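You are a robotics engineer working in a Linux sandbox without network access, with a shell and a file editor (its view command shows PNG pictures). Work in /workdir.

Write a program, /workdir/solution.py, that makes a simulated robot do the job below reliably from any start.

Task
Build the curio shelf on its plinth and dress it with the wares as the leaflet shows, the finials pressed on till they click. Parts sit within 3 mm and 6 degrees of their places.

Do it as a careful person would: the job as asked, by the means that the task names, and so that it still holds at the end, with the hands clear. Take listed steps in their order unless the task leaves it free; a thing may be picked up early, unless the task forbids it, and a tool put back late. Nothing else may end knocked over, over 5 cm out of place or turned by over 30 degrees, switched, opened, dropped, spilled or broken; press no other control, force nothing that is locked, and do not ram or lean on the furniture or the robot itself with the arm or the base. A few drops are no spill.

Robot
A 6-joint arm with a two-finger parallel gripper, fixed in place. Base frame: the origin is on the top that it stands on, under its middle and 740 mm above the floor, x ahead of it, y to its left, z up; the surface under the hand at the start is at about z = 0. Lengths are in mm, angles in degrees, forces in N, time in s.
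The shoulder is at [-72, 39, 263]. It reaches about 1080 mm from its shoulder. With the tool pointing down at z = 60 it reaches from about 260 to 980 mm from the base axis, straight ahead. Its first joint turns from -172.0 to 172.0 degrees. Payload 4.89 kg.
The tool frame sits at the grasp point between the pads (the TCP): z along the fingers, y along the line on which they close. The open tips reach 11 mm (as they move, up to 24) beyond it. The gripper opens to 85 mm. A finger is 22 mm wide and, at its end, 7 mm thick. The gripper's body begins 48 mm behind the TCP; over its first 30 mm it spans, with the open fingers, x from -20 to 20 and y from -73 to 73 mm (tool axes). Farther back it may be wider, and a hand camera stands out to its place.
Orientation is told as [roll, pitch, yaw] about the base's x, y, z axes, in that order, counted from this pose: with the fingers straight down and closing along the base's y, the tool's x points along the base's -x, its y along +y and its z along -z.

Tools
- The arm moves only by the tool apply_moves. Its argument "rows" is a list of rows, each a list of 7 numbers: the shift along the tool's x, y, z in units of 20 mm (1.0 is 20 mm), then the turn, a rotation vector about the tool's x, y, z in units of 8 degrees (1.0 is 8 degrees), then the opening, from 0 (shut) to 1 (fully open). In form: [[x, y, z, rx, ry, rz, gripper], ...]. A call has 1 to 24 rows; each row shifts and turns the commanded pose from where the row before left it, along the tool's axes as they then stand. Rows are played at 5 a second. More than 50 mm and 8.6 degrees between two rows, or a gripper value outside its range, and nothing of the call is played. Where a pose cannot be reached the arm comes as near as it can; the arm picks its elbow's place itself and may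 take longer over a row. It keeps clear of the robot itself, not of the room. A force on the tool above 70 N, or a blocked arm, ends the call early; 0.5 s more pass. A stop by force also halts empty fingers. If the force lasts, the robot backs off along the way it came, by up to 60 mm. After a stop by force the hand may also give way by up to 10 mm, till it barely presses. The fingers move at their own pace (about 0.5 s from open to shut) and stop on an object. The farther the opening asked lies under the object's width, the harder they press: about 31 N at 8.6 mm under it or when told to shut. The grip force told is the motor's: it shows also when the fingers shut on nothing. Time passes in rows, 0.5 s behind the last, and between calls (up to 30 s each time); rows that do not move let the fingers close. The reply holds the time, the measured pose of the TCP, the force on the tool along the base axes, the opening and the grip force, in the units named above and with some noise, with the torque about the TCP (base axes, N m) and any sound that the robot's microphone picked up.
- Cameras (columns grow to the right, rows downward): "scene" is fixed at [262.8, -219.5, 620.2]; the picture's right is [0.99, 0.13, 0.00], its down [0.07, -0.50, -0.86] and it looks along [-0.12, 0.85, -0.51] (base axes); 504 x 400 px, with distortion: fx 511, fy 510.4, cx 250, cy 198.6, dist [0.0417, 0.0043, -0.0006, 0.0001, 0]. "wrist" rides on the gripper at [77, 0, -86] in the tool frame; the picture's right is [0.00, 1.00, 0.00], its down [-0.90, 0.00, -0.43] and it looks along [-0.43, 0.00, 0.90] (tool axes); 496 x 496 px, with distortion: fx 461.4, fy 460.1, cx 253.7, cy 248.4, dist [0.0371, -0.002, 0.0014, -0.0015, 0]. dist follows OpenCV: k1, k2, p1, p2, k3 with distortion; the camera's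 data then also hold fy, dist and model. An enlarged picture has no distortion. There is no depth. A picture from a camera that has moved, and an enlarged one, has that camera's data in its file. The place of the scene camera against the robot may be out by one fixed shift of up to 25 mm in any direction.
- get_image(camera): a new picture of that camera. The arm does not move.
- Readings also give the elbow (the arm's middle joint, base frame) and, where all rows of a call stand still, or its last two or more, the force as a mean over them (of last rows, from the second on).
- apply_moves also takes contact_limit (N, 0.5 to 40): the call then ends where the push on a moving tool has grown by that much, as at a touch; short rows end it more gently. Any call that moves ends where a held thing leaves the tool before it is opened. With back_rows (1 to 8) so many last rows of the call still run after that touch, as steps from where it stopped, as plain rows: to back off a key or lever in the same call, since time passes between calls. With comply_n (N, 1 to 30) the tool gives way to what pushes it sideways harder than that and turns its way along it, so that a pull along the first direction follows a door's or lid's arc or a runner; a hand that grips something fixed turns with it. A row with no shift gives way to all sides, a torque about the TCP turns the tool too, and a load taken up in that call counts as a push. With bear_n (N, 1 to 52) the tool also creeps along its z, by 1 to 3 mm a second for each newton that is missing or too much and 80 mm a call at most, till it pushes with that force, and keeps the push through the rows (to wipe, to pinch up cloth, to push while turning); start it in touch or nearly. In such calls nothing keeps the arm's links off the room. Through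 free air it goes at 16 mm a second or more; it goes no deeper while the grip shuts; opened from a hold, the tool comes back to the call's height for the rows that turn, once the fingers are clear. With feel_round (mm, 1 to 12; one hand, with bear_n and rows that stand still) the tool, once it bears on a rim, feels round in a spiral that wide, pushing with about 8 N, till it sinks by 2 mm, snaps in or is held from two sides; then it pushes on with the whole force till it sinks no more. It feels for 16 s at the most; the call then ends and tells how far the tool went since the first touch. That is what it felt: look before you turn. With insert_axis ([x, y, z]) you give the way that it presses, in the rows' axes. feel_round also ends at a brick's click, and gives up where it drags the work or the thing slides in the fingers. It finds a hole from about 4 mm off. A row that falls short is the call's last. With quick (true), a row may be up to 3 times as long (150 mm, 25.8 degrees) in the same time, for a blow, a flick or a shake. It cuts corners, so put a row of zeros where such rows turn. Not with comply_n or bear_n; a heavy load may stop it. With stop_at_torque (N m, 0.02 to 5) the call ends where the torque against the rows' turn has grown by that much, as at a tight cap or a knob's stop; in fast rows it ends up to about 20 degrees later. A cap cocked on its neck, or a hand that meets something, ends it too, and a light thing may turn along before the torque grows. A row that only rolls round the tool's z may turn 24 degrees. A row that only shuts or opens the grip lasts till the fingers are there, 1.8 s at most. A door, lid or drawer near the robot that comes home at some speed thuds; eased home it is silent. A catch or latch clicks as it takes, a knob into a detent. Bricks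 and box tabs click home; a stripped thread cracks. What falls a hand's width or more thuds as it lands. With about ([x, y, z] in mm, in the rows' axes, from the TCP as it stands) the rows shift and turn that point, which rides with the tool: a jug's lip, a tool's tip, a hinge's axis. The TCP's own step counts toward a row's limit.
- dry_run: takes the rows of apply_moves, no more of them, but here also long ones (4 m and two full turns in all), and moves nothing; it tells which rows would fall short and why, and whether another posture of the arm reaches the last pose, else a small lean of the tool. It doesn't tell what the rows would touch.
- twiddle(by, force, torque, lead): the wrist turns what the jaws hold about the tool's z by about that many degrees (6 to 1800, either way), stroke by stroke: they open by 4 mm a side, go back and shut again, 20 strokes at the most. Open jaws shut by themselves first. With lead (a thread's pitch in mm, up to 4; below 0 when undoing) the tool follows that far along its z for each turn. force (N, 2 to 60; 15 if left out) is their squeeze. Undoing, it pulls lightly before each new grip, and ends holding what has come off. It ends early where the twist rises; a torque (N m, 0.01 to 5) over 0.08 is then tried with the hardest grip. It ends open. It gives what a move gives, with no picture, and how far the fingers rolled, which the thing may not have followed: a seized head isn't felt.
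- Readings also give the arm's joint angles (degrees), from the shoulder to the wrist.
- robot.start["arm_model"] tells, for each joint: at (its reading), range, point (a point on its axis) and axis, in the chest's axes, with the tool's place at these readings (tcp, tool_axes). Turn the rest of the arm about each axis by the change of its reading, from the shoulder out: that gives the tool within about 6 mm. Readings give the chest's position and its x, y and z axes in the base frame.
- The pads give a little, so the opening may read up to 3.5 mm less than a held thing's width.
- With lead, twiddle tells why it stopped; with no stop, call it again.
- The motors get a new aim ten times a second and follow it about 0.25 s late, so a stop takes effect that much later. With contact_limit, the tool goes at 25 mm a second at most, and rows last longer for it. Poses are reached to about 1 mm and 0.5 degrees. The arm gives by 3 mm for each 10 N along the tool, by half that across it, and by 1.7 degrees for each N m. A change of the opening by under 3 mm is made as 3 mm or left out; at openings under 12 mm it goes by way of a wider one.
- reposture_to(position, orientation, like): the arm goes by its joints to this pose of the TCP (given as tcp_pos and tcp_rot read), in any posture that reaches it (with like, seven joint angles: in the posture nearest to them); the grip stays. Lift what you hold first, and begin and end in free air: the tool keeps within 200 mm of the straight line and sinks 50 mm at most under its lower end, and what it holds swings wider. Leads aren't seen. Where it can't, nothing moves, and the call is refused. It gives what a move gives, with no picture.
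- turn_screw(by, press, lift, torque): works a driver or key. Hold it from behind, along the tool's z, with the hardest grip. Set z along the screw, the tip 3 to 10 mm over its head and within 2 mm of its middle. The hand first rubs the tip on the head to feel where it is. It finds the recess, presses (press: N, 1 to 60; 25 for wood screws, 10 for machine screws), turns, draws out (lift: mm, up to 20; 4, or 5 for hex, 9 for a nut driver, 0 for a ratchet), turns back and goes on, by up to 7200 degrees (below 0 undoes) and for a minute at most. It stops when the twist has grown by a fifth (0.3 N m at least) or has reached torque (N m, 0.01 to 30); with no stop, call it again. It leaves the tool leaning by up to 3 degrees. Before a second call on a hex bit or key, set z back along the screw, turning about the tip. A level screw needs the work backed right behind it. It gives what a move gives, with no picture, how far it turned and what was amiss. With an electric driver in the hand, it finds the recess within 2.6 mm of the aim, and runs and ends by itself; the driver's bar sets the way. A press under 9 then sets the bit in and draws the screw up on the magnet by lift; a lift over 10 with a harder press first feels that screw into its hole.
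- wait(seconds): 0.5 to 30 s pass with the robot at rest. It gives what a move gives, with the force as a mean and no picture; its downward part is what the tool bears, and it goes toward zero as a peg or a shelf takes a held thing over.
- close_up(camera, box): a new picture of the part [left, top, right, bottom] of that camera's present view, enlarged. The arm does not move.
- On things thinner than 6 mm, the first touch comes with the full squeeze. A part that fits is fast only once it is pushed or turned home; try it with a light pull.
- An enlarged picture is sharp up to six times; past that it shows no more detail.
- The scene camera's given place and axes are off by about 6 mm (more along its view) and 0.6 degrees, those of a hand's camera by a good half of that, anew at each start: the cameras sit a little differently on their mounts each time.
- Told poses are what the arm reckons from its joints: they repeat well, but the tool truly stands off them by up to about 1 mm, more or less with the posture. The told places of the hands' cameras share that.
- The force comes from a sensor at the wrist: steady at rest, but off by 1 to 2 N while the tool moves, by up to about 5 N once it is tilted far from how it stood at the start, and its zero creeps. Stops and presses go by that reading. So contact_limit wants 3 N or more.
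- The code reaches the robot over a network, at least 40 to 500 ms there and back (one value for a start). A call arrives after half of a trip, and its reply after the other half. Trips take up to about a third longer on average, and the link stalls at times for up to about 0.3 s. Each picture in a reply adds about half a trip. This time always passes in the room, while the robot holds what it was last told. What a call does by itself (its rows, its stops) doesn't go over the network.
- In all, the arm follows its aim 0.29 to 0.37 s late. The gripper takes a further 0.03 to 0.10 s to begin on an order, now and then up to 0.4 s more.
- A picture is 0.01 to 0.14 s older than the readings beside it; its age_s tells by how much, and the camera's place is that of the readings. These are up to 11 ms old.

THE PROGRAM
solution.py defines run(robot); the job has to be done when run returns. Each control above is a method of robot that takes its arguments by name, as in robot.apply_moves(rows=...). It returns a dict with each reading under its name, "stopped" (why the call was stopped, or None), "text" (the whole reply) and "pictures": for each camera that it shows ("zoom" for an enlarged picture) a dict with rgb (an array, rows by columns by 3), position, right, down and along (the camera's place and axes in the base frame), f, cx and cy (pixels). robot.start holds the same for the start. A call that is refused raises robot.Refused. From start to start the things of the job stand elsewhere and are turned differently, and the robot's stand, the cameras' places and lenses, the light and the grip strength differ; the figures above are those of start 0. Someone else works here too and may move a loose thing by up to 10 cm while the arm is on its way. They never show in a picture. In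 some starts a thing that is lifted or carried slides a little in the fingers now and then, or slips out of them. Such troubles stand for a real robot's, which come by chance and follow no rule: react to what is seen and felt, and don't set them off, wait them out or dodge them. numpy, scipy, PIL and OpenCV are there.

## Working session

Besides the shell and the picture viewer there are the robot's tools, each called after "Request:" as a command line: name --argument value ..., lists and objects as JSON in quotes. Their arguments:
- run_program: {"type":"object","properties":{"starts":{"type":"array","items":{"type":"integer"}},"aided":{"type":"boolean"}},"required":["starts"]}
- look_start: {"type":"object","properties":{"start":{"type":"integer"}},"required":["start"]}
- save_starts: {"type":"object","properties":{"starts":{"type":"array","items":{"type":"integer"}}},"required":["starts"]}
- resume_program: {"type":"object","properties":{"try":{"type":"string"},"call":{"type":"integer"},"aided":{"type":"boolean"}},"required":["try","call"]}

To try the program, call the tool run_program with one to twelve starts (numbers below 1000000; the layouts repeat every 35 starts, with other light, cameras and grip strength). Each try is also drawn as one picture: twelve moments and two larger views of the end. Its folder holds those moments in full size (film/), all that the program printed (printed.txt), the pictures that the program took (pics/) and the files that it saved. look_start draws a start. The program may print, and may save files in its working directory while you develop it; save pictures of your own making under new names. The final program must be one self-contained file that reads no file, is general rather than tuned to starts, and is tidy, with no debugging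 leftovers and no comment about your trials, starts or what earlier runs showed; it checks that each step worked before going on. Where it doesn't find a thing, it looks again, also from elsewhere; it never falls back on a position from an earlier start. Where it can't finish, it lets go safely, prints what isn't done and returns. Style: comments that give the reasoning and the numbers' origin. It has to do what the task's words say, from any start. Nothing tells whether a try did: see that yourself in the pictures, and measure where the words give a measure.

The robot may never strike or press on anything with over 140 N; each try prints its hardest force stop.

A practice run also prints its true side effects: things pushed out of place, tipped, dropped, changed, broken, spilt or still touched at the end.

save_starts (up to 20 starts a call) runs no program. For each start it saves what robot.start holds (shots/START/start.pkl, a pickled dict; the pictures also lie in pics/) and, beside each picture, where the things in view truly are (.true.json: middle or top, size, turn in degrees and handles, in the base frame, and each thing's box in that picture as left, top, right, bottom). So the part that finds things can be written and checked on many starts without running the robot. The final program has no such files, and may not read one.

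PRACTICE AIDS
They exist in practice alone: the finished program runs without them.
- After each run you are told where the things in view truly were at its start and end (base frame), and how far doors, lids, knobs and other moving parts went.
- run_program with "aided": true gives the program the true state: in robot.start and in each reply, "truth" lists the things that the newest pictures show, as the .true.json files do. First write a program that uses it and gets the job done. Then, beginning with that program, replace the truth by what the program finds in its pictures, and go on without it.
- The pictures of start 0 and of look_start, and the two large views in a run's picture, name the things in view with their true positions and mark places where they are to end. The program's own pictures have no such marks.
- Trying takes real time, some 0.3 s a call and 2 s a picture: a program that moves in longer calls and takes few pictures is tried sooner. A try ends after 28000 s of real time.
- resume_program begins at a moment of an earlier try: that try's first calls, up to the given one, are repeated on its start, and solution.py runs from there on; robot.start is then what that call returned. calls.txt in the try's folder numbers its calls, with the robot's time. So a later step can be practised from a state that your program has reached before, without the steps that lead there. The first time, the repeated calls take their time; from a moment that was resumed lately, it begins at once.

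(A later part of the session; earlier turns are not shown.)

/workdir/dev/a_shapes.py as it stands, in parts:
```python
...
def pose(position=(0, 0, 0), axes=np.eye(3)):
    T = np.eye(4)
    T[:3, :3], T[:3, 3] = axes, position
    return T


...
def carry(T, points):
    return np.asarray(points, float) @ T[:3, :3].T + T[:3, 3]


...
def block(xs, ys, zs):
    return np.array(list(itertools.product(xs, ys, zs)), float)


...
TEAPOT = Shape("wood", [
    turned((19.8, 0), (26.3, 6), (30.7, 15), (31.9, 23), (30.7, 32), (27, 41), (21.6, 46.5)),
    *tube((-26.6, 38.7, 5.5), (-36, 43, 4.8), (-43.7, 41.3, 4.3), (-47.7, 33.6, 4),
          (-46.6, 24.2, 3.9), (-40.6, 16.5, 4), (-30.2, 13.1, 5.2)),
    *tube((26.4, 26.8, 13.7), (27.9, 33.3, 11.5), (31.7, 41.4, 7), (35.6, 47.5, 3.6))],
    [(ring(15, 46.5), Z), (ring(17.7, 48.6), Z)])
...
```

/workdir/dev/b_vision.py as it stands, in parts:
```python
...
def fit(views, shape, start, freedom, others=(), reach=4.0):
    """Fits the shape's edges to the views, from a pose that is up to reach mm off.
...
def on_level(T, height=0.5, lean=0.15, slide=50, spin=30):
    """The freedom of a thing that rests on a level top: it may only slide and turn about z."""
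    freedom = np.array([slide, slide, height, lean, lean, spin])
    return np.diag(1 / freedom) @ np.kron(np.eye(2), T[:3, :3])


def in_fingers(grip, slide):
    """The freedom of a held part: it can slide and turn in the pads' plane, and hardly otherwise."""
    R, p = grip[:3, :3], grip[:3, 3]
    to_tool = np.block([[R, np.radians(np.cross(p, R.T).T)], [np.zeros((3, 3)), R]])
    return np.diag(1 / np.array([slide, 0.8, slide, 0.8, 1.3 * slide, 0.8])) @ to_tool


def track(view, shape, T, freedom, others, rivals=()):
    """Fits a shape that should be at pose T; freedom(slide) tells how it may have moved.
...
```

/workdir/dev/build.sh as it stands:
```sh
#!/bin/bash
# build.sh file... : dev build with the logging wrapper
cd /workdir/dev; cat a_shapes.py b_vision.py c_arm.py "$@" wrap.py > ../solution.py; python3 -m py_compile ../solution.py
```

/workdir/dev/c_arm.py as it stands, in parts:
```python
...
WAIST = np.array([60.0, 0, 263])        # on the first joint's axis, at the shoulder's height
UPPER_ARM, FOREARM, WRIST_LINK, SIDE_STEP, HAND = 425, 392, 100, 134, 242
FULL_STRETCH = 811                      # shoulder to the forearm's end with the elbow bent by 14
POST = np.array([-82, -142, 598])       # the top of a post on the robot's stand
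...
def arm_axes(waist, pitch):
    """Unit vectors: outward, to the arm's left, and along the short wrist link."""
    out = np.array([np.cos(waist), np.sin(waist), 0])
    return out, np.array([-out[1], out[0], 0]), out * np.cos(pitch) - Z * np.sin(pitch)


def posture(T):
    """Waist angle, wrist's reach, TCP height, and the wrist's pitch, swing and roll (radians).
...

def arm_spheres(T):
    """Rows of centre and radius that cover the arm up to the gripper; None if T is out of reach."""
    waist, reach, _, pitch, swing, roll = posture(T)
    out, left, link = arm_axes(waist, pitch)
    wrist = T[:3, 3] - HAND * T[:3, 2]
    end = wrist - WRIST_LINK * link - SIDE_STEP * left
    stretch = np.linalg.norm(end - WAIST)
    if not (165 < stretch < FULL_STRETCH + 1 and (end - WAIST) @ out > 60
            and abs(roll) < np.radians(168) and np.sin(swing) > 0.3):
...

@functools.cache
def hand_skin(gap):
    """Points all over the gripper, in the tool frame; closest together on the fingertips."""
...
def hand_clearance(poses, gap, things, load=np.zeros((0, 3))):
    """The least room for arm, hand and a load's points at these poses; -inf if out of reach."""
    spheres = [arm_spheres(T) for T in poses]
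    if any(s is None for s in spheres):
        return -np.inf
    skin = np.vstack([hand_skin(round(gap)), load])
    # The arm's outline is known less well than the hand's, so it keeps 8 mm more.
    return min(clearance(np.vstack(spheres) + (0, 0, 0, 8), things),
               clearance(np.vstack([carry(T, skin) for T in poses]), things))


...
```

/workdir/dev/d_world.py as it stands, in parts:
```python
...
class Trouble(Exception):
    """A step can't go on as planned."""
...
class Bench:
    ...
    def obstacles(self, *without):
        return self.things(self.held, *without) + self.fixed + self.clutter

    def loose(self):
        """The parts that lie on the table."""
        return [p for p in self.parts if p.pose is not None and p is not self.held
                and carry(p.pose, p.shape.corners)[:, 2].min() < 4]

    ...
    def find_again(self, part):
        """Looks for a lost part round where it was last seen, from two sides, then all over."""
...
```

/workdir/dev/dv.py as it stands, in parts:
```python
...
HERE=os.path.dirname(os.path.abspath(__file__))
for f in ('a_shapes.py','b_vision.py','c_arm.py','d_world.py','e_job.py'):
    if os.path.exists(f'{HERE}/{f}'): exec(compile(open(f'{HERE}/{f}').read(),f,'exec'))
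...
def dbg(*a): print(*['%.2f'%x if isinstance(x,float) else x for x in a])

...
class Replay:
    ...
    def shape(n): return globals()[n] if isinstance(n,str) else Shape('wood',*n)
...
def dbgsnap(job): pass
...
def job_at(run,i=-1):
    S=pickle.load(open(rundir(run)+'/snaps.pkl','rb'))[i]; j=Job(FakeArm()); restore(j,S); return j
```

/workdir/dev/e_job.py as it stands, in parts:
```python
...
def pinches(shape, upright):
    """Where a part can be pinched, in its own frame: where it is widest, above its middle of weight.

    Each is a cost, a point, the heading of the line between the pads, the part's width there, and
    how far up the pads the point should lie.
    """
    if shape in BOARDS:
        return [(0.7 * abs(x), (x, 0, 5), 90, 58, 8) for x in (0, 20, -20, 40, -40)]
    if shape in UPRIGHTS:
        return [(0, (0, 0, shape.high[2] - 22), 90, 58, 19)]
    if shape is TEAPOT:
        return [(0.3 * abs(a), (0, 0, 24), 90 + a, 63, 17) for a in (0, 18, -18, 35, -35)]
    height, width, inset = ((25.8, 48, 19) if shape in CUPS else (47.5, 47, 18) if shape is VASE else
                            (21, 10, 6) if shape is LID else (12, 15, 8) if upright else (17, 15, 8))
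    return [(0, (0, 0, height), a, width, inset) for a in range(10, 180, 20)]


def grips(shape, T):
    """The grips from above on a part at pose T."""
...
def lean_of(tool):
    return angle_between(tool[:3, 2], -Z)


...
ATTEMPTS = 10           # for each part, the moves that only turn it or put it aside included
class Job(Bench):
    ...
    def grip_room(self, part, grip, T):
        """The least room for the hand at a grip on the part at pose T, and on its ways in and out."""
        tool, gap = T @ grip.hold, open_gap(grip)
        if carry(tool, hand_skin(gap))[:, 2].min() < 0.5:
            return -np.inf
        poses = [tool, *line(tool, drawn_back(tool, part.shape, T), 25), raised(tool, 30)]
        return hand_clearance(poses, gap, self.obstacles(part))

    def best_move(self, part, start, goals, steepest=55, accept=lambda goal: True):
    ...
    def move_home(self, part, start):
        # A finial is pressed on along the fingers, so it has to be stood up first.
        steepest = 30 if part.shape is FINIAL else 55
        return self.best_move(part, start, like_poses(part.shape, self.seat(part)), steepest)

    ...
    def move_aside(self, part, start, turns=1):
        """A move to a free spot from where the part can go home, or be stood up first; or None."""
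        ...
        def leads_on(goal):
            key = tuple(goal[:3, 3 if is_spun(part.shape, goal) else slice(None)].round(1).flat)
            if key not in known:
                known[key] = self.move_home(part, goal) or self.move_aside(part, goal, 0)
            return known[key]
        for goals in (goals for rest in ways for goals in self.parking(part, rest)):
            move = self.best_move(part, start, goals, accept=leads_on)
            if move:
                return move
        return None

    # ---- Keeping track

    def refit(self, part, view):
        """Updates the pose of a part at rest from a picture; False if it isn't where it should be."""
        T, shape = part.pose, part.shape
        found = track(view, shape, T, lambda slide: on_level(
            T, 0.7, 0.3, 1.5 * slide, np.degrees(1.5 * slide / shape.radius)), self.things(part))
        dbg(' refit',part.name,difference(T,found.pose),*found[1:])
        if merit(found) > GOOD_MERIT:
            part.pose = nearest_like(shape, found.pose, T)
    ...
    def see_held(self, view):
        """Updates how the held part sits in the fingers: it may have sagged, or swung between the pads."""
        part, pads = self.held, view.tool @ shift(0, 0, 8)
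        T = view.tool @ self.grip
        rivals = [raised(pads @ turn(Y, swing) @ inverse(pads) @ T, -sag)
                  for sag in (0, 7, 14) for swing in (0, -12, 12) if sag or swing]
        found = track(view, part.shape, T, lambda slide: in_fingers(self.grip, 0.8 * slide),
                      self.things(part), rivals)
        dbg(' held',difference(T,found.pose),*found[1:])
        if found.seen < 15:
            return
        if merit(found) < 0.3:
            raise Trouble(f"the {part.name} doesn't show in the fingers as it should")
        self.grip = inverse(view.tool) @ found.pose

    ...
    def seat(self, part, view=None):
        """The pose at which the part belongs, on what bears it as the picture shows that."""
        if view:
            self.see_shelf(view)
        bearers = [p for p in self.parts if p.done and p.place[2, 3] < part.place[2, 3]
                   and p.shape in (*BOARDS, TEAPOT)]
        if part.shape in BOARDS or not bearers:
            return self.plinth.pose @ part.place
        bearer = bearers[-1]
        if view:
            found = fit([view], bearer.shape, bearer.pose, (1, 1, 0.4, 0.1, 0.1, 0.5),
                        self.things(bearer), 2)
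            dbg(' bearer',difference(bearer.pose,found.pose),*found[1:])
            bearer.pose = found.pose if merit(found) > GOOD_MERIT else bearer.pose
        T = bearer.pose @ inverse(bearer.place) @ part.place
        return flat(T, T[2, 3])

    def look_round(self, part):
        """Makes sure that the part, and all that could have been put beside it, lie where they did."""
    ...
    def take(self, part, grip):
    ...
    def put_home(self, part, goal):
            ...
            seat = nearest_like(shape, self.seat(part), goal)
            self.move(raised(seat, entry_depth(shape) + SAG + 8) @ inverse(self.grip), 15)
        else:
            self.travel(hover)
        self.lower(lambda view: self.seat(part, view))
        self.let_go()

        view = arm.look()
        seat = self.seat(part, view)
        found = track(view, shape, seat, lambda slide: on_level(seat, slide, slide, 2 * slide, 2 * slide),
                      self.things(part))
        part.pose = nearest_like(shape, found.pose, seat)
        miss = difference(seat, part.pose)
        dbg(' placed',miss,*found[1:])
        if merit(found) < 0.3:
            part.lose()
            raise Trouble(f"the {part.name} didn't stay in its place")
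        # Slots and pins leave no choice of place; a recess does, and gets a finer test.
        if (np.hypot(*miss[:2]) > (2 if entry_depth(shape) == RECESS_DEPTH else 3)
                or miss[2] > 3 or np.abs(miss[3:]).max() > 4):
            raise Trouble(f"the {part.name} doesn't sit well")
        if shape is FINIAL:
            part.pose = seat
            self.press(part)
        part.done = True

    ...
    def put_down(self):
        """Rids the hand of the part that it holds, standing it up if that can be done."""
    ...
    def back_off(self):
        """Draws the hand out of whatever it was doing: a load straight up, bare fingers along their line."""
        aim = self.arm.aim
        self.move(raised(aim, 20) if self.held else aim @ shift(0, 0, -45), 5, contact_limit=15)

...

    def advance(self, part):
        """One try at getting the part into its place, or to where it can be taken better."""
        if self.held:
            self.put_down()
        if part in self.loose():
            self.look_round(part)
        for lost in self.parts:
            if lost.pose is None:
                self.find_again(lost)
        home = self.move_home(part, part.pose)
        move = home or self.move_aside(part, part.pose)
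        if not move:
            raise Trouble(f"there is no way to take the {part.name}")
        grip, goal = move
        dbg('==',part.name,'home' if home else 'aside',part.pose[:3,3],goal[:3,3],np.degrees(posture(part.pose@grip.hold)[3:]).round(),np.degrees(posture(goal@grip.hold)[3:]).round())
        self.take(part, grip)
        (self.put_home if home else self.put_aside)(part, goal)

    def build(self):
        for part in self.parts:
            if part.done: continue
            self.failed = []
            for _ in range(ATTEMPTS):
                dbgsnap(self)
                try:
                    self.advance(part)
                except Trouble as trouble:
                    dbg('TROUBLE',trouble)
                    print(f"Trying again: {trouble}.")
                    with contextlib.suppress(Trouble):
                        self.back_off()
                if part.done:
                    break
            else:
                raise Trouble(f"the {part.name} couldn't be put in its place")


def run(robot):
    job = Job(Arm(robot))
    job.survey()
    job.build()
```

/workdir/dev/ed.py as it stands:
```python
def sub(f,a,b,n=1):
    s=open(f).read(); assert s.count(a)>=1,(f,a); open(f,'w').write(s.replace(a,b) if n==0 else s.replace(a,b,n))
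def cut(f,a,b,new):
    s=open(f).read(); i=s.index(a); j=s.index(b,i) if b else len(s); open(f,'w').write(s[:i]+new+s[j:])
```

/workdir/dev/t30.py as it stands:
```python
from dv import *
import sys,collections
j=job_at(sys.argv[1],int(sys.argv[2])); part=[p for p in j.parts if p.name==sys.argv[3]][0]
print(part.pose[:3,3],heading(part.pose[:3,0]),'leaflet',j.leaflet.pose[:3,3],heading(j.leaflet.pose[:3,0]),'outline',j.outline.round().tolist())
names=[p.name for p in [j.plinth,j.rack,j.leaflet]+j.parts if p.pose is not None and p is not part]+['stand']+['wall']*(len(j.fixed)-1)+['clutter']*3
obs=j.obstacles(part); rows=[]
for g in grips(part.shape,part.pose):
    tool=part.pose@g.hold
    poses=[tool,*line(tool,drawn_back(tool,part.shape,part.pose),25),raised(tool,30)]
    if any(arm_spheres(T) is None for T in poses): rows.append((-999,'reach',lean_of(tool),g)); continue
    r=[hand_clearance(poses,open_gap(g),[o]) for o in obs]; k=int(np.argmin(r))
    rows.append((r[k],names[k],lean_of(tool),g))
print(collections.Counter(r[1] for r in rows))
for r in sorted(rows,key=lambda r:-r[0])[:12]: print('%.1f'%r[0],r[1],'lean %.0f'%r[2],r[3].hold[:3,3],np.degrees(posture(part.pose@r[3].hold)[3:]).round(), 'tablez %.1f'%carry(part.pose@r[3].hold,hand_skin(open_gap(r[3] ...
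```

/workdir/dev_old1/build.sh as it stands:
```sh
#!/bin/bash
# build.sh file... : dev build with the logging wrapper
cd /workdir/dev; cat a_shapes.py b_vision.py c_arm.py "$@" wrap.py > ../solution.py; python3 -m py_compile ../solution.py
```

```bash
cd /workdir/dev; cp -r /workdir/dev /workdir/dev_bak_031 2>/dev/null; python3 - <<'E'
from ed import *
cut('c_arm.py','def arm_spheres(T):','@functools.cache\ndef hand_skin','''def arm_at(T):
    """Rows of centre and radius that cover the arm up to the gripper, and the pose's slack.

    The slack tells how far, in mm or degrees, T lies within the nearest of the arm's limits.
    """
    waist, reach, _, pitch, swing, roll = posture(T)
    out, left, link = arm_axes(waist, pitch)
    wrist = T[:3, 3] - HAND * T[:3, 2]
    end = wrist - WRIST_LINK * link - SIDE_STEP * left
    stretch = np.linalg.norm(end - WAIST)
    slack = min(stretch - 165, FULL_STRETCH + 1 - stretch, (end - WAIST) @ out - 60,
                168 - abs(np.degrees(roll)), 72 - abs(np.degrees(swing) - 90))
    if slack < 0:
        return None, slack
    lift = np.arctan2(end[2] - WAIST[2], (end - WAIST) @ out) + np.arccos(
        (stretch ** 2 + UPPER_ARM ** 2 - FOREARM ** 2) / (2 * stretch * UPPER_ARM))
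    elbow = WAIST + UPPER_ARM * (out * np.cos(lift) + Z * np.sin(lift))
    upper_arm = np.linspace(WAIST, elbow, 8) + 138 * left
    forearm = np.linspace(elbow, end, 12) + 7 * left
    # The arm refuses to bring its forearm nearer to the post, or its hand nearer to the post or
    # to its own links, than dry runs tell here.
    post = np.linspace(POST * (1, 1, 0), POST, 16)
    hand = carry(T, [(0, 0, 0), (0, 0, -HAND), (0, 0, -120), (80, 0, -100)])
    slack = min(slack, cdist(forearm, post).min() - 102, cdist(hand, post).min() - 105,
                cdist(hand, upper_arm).min() - 150, cdist(hand, forearm).min() - 85)
    corner = end + SIDE_STEP * left
    links = [(upper_arm[3:], 65), (forearm, 52),
             (np.linspace(end - 20 * left, corner, 5), 50),
             (np.linspace(corner - 25 * link, wrist, 4), 50),
             (np.linspace(wrist - 25 * T[:3, 2], wrist + 110 * T[:3, 2], 5), 47)]
    return np.vstack([np.column_stack([centres, np.full(len(centres), radius)])
                      for centres, radius in links]), slack


''')
sub('c_arm.py','''    spheres = [arm_spheres(T) for T in poses]
    if any(s is None for s in spheres):
        return -np.inf
''','''    spheres, slacks = zip(*map(arm_at, poses))
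    if min(slacks) < 0:
        return -np.inf
''')
sub('e_job.py','''        return hand_clearance(poses, gap, self.obstacles(part))
''','''        slack = min(arm_at(U)[1] for U in poses)
        return slack if slack < 3 else min(slack - 1, hand_clearance(poses, gap, self.obstacles(part)))
''')
sub('e_job.py',"return slack if slack < 3 else","return -np.inf if slack < 3 else")
sub('b_vision.py','''def in_fingers(grip, slide):
    """The freedom of a held part: it can slide and turn in the pads' plane, and hardly otherwise."""
    R, p = grip[:3, :3], grip[:3, 3]
    to_tool = np.block([[R, np.radians(np.cross(p, R.T).T)], [np.zeros((3, 3)), R]])
    return np.diag(1 / np.array([slide, 0.8, slide, 0.8, 1.3 * slide, 0.8])) @ to_tool
''','''def in_fingers(shape, grip, slide):
    """The freedom of a held part: it can slide and turn in the pads' plane, and hardly otherwise."""
    R, p = grip[:3, :3], grip[:3, 3]
    to_tool = np.block([[R, np.radians(np.cross(p, R.T).T)], [np.zeros((3, 3)), R]])
    # Being round, the teapot can also twist about its own axis.
    twist = np.diag([1, 1, 1, 1, 1, 0.15 if shape is TEAPOT else 1])
    return np.diag(1 / np.array([slide, 0.8, slide, 0.8, 1.3 * slide, 0.8])) @ to_tool @ twist
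''')
sub('e_job.py','in_fingers(self.grip, 0.8 * slide)','in_fingers(part.shape, self.grip, 0.8 * slide)')
sub('e_job.py','on_level(seat, slide, slide, 2 * slide, 2 * slide),','on_level(seat, slide, slide, 2 * slide, spin * slide),')
sub('e_job.py','''        seat = self.seat(part, view)
        found = track(''','''        seat, spin = self.seat(part, view), 7 if shape is TEAPOT else 2
        found = track(''')
sub('e_job.py','''        bearer = bearers[-1]
        if view:
            found = fit([view], bearer.shape, bearer.pose, (1, 1, 0.4, 0.1, 0.1, 0.5),''','''        bearer = bearers[-1]
        if view:
            found = fit([view], bearer.shape, bearer.pose, (1, 1, 0.4, 0.1, 0.1, 0.5),''')
sub('e_job.py','or miss[2] > 3 or np.abs(miss[3:]).max() > 4):','or miss[2] > 3 or np.abs(miss[3:]).max() > 3.5):')
sub('e_job.py','''                known[key] = self.move_home(part, goal) or self.move_aside(part, goal, 0)
''','''                with self.at_turn_of(part):
                    known[key] = self.move_home(part, goal) or self.move_aside(part, goal, 0)
''')
sub('e_job.py','''    # ---- Keeping track
''','''    @contextlib.contextmanager
    def at_turn_of(self, part):
        """Imagines the shelf as it will stand when the part's turn has come."""
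        earlier = [(p, p.pose) for p in self.parts[:self.parts.index(part)] if not p.done]
        for p, _ in earlier:
            p.pose, p.done = self.plinth.pose @ p.place, True
        yield
        for p, T in earlier:
            p.pose, p.done = T, False

    def will_be_cut_off(self, part):
        """Whether the part will be hard to get at by its turn: the outstretched arm lies low."""
        with self.at_turn_of(part):
            return all(self.grip_room(part, grip, part.pose) < 9 for grip in grips(part.shape, part.pose))

    # ---- Keeping track
''')
cut('e_job.py','    def advance(self, part):','def run(robot):','''    def advance(self, part):
        """One try at getting the part into its place, or to where it can be taken better."""
        if self.held:
            self.put_down()
        if part in self.loose():
            self.look_round(part)
        for lost in self.parts:
            if lost.pose is None:
                self.find_again(lost)
        its_turn = all(p.done for p in self.parts[:self.parts.index(part)])
        home = its_turn and self.move_home(part, part.pose)
        move = home or self.move_aside(part, part.pose)
        if not move:
            raise Trouble(f"there is no way to take the {part.name}")
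        grip, goal = move
        dbg('==',part.name,'home' if home else 'aside',part.pose[:3,3],goal[:3,3],np.degrees(posture(part.pose@grip.hold)[3:]).round(),np.degrees(posture(goal@grip.hold)[3:]).round())
        self.take(part, grip)
        (self.put_home if home else self.put_aside)(part, goal)

    def work_on(self, part, finished, attempts):
        """Tries so often at most to get on with the part, till finished() is true."""
        self.failed = []
        for _ in range(attempts):
            if finished():
                break
            dbgsnap(self)
            try:
                self.advance(part)
            except Trouble as trouble:
                dbg('TROUBLE',trouble)
                print(f"Trying again: {trouble}.")
                with contextlib.suppress(Trouble):
                    self.back_off()
        return finished()

    def build(self):
        for part in self.parts:
            if part.done: continue
            for later in self.loose():
                def settled():
                    return later in self.loose() and not (
                        self.will_be_cut_off(later) and self.move_aside(later, later.pose))
                if later is not part:
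                    self.work_on(later, settled, 3)
            if not self.work_on(part, lambda: part.done, ATTEMPTS):
                raise Trouble(f"the {part.name} couldn't be put in its place")


''')
for f in ('t30.py','top.py'):
    s=open(f).read().replace('arm_spheres(T) is None','arm_at(T)[1]<0').replace('arm_spheres(T)','arm_at(T)[0]'); open(f,'w').write(s)
E
grep -n arm_spheres *.py | grep -v "^t[0-9]\|^x"; cat > t33.py <<'E'
from dv import *
for run in sys.argv[1:]:
    j=job_at(run,0); t=time.time(); out=[]
    for p in j.parts:
        if p.pose is None: out.append(p.name+' UNSEEN'); continue
        if p in j.loose() and j.will_be_cut_off(p):
            m=j.move_aside(p,p.pose); out.append('%s r=%.0f cut off -> %s'%(p.name,np.hypot(*(p.pose[:3,3]-WAIST)[:2]),m and (m[1][:3,3].round(),round(lean_of(p.pose@m[0].hold)),round(j.grip_room(p,m[0],p.pose),1))))
        else:
            with j.at_turn_of(p):
                if not (j.move_home(p,p.pose) or j.move_aside(p,p.pose)): out.append(p.name+' NO MOVE')
    print(run,'%.0fs'%(time.time()-t),out)
E
python3 t33.py 031_start{0,1,2,4,5,7} 030_start3
```

```text
031_start0 22s ['top board r=733 cut off -> (array([311., 397.,   0.]), 0, np.float64(7.7))']
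031_start1 19s ['left finial r=963 cut off -> (array([ 126., -374.,    0.]), 45, np.float64(9.6))']
031_start2 13s ['left finial r=1009 cut off -> None', 'right finial r=992 cut off -> None', 'lid r=955 cut off -> (array([ 540., -224.,   -0.]), 12, np.float64(14.3))']
031_start4 20s []
031_start5 13s ['right finial r=944 cut off -> (array([ 458., -476.,    8.]), 24, np.float64(12.0))']
031_start7 23s ['short board r=1006 cut off -> (array([ 539., -291.,    0.]), 45, np.float64(3.0))']
030_start3 20s []
```

```bash
cd /workdir/dev; python3 t30.py 031_start2 0 "left finial"; python3 t30.py 031_start2 0 "right finial"; python3 t30.py 031_start7 0 "short board" | head -8;  python3 t30.py 031_start0 0 "top board" | head -5; python3 top.py 0 031_start2 031_start0
```

```text
[ 392.57 -952.33    7.49] -7.335529907082787 leaflet [ 493.06 -582.88    0.02] -89.92436344269458 outline [[-120.0, -1035.0], [685.0, -1035.0], [685.0, 100.0], [-120.0, 100.0]]
Counter({'reach': 18, 'long board': 4})
-1.7 long board lean 45 [-18.73  -0.    27.13] [-15.  47. -68.] tablez 2.0
-1.7 long board lean 45 [-18.73  -0.    27.13] [-15.  47. 112.] tablez 2.0
-2.1 long board lean 52 [-17.43  -0.    29.33] [-18.  40. -67.] tablez -8.0
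-2.1 long board lean 52 [-17.43  -0.    29.33] [-18.  40. 113.] tablez 2.0
-999.0 reach lean 0 [-17.98  -0.    17.  ] [ -0.  90. -64.] tablez 2.3
-999.0 reach lean 12 [-19.74  -0.    17.38] [  6. 100. -61.] tablez 2.2
-999.0 reach lean 12 [-19.74  -0.    16.62] [ -5.  79. -66.] tablez 2.2
-999.0 reach lean 24 [-20.38  -0.    13.83] [ 13. 110. -56.] tablez 2.2
-999.0 reach lean 24 [-20.38  -0.    20.16] [ -9.  68. -67.] tablez 2.2
-999.0 reach lean 36 [-19.87  -0.     9.86] [ 22. 119. -51.] tablez 2.1
-999.0 reach lean 36 [-19.87  -0.    24.14] [-13.  56. -68.] tablez 2.1
-999.0 reach lean 45 [-18.73  -0.     6.87] [ 30. 125. -45.] tablez 2.0
[ 543.33 -866.78    7.56] -36.835769564125926 leaflet [ 493.06 -582.88    0.02] -89.92436344269458 outline [[-120.0, -1035.0], [685.0, -1035.0], [685.0, 100.0], [-120.0, 100.0]]
Counter({'reach': 14, 'leaflet': 8})
-12.2 leaflet lean 24 [-20.38  -0.    20.16] [-22.  80. -22.] tablez 2.3
-12.2 leaflet lean 24 [-20.38  -0.    20.16] [-22.  80. 158.] tablez 2.3
-14.3 leaflet lean 36 [-19.87  -0.    24.14] [-33.  75. -21.] tablez 2.2
-14.3 leaflet lean 36 [-19.87  -0.    24.14] [-33.  75. 159.] tablez 2.2
-14.5 leaflet lean 45 [-18.73  -0.    27.13] [-42.  72. -19.] tablez 2.1
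-15.1 leaflet lean 52 [-17.43  -0.    29.33] [-49.  69. -18.] tablez -8.0
-16.8 leaflet lean 45 [-18.73  -0.    27.13] [-42.  72. 161.] tablez 2.1
-17.7 leaflet lean 52 [-17.43  -0.    29.33] [-49.  69. 162.] tablez 2.0
-999.0 reach lean 0 [-17.98  -0.    17.  ] [ -0.  90. -22.] tablez 2.3
-999.0 reach lean 12 [-19.74  -0.    17.38] [ 11.  94. -20.] tablez 2.3
-999.0 reach lean 12 [-19.74  -0.    16.62] [-11.  85. -22.] tablez 2.3
-999.0 reach lean 24 [-20.38  -0.    13.83] [ 23.  98. -18.] tablez 2.3
[ 538.92 -884.73    0.01] 166.271755396185 leaflet [ 489.22 -608.82    0.01] -90.60737371622677 outline [[-115.0, 100.0], [-115.0, -1030.0], [685.0, -1030.0], [685.0, 100.0]]
Counter({'reach': 92, 'leaflet': 16, 'long board': 2})
3.0 leaflet lean 52 [48.45 -0.   21.96] [-25.  43. 122.] tablez 4.1
3.0 leaflet lean 45 [46.33 -0.   22.82] [-21.  49. 121.] tablez 4.5
0.5 leaflet lean 36 [43.5  -0.   23.46] [-17.  58. -60.] tablez 5.0
0.5 leaflet lean 36 [43.5  -0.   23.46] [-17.  58. 120.] tablez 5.0
-3.9 long board lean 52 [48.45 -0.   21.96] [-25.  43. -58.] tablez -11.0
-4.6 long board lean 45 [46.33 -0.   22.82] [-21.  49. -59.] tablez 4.5
[107.24 731.59   0.14] -133.77005904513211 leaflet [ 61.31 761.34   0.02] 45.106165019176544 outline [[-560.0, 415.0], [10.0, -155.0], [815.0, 650.0], [245.0, 1220.0]]
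Counter({'leaflet': 48, 'reach': 18, 'tall upright': 15, 'right finial': 8, 'tallest upright': 5, 'left finial': 4, 'upper short upright': 1, 'middle medium upright': 1})
8.4 leaflet lean 12 [36.38 -0.   22.52] [-10.  97.  33.] tablez 5.8
8.4 leaflet lean 12 [36.38 -0.   22.52] [ -10.   97. -147.] tablez 5.8
8.1 leaflet lean 12 [16.39 -0.   22.52] [-10.  96.  32.] tablez 5.8
```

View /workdir/v/a.png

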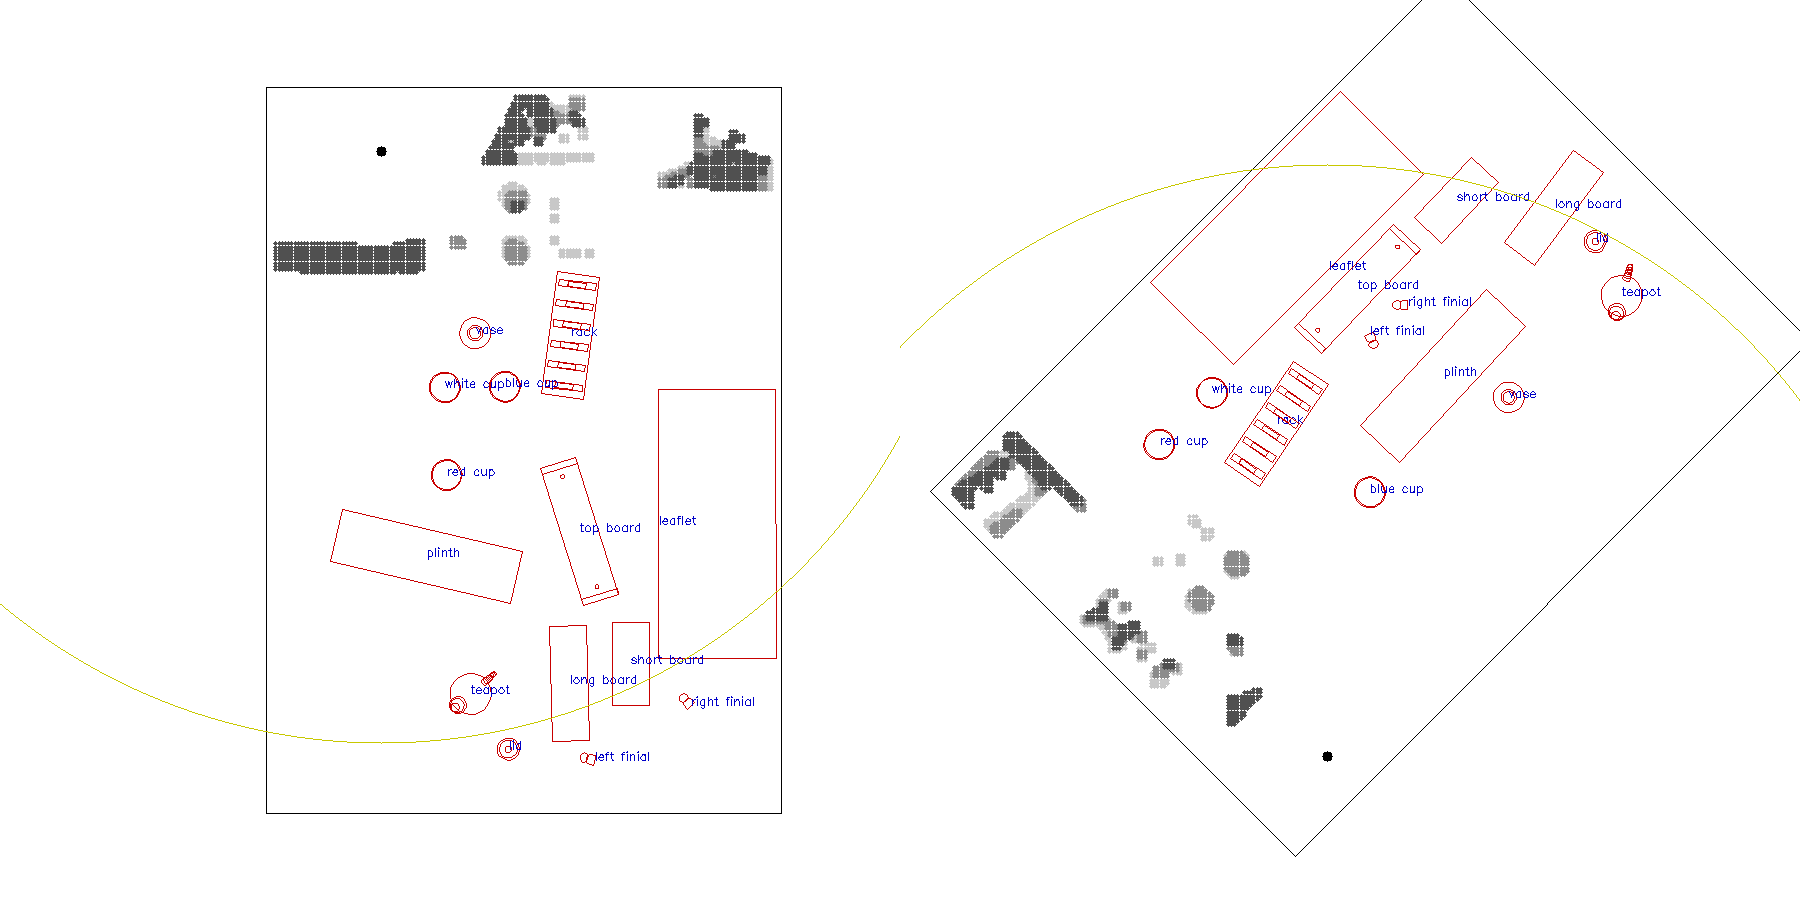

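```bash
cd /workdir/dev; python3 - <<'E'
from ed import *
sub('e_job.py','''        return [(0.7 * abs(x), (x, 0, 5), 90, 58, 8) for x in (0, 20, -20, 40, -40)]''',
'''        end = shape.high[0] - 13
        return [(0.7 * abs(x), (x, 0, 5), 90, 58, 8) for x in (0, 20, -20, 40, -40, end, -end)]''')
cut('e_job.py','    def will_be_cut_off(self, part):','    # ---- Keeping track','''    def best_room(self, part):
        """The most room that any grip on the part has; 5 mm are as good as more."""
        most = 0
        for grip in grips(part.shape, part.pose):
            most = max(most, self.grip_room(part, grip, part.pose))
            if most >= 5:
                return 5
        return most

    def should_fetch(self, part):
        """Whether the part is better taken now than at its turn: the outstretched arm lies low."""
        with self.at_turn_of(part):
            later = self.best_room(part)
        return later < 5 and self.best_room(part) > max(later + 1, 2)

''')
cut('e_job.py','''                def settled():''','''            if not self.work_on(part''','''                self.work_on(later, lambda: later is part or later.pose is not None
                             and not self.should_fetch(later), 3)
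''')
E
./build.sh d_world.py e_job.py
```

```text
(no output)
```

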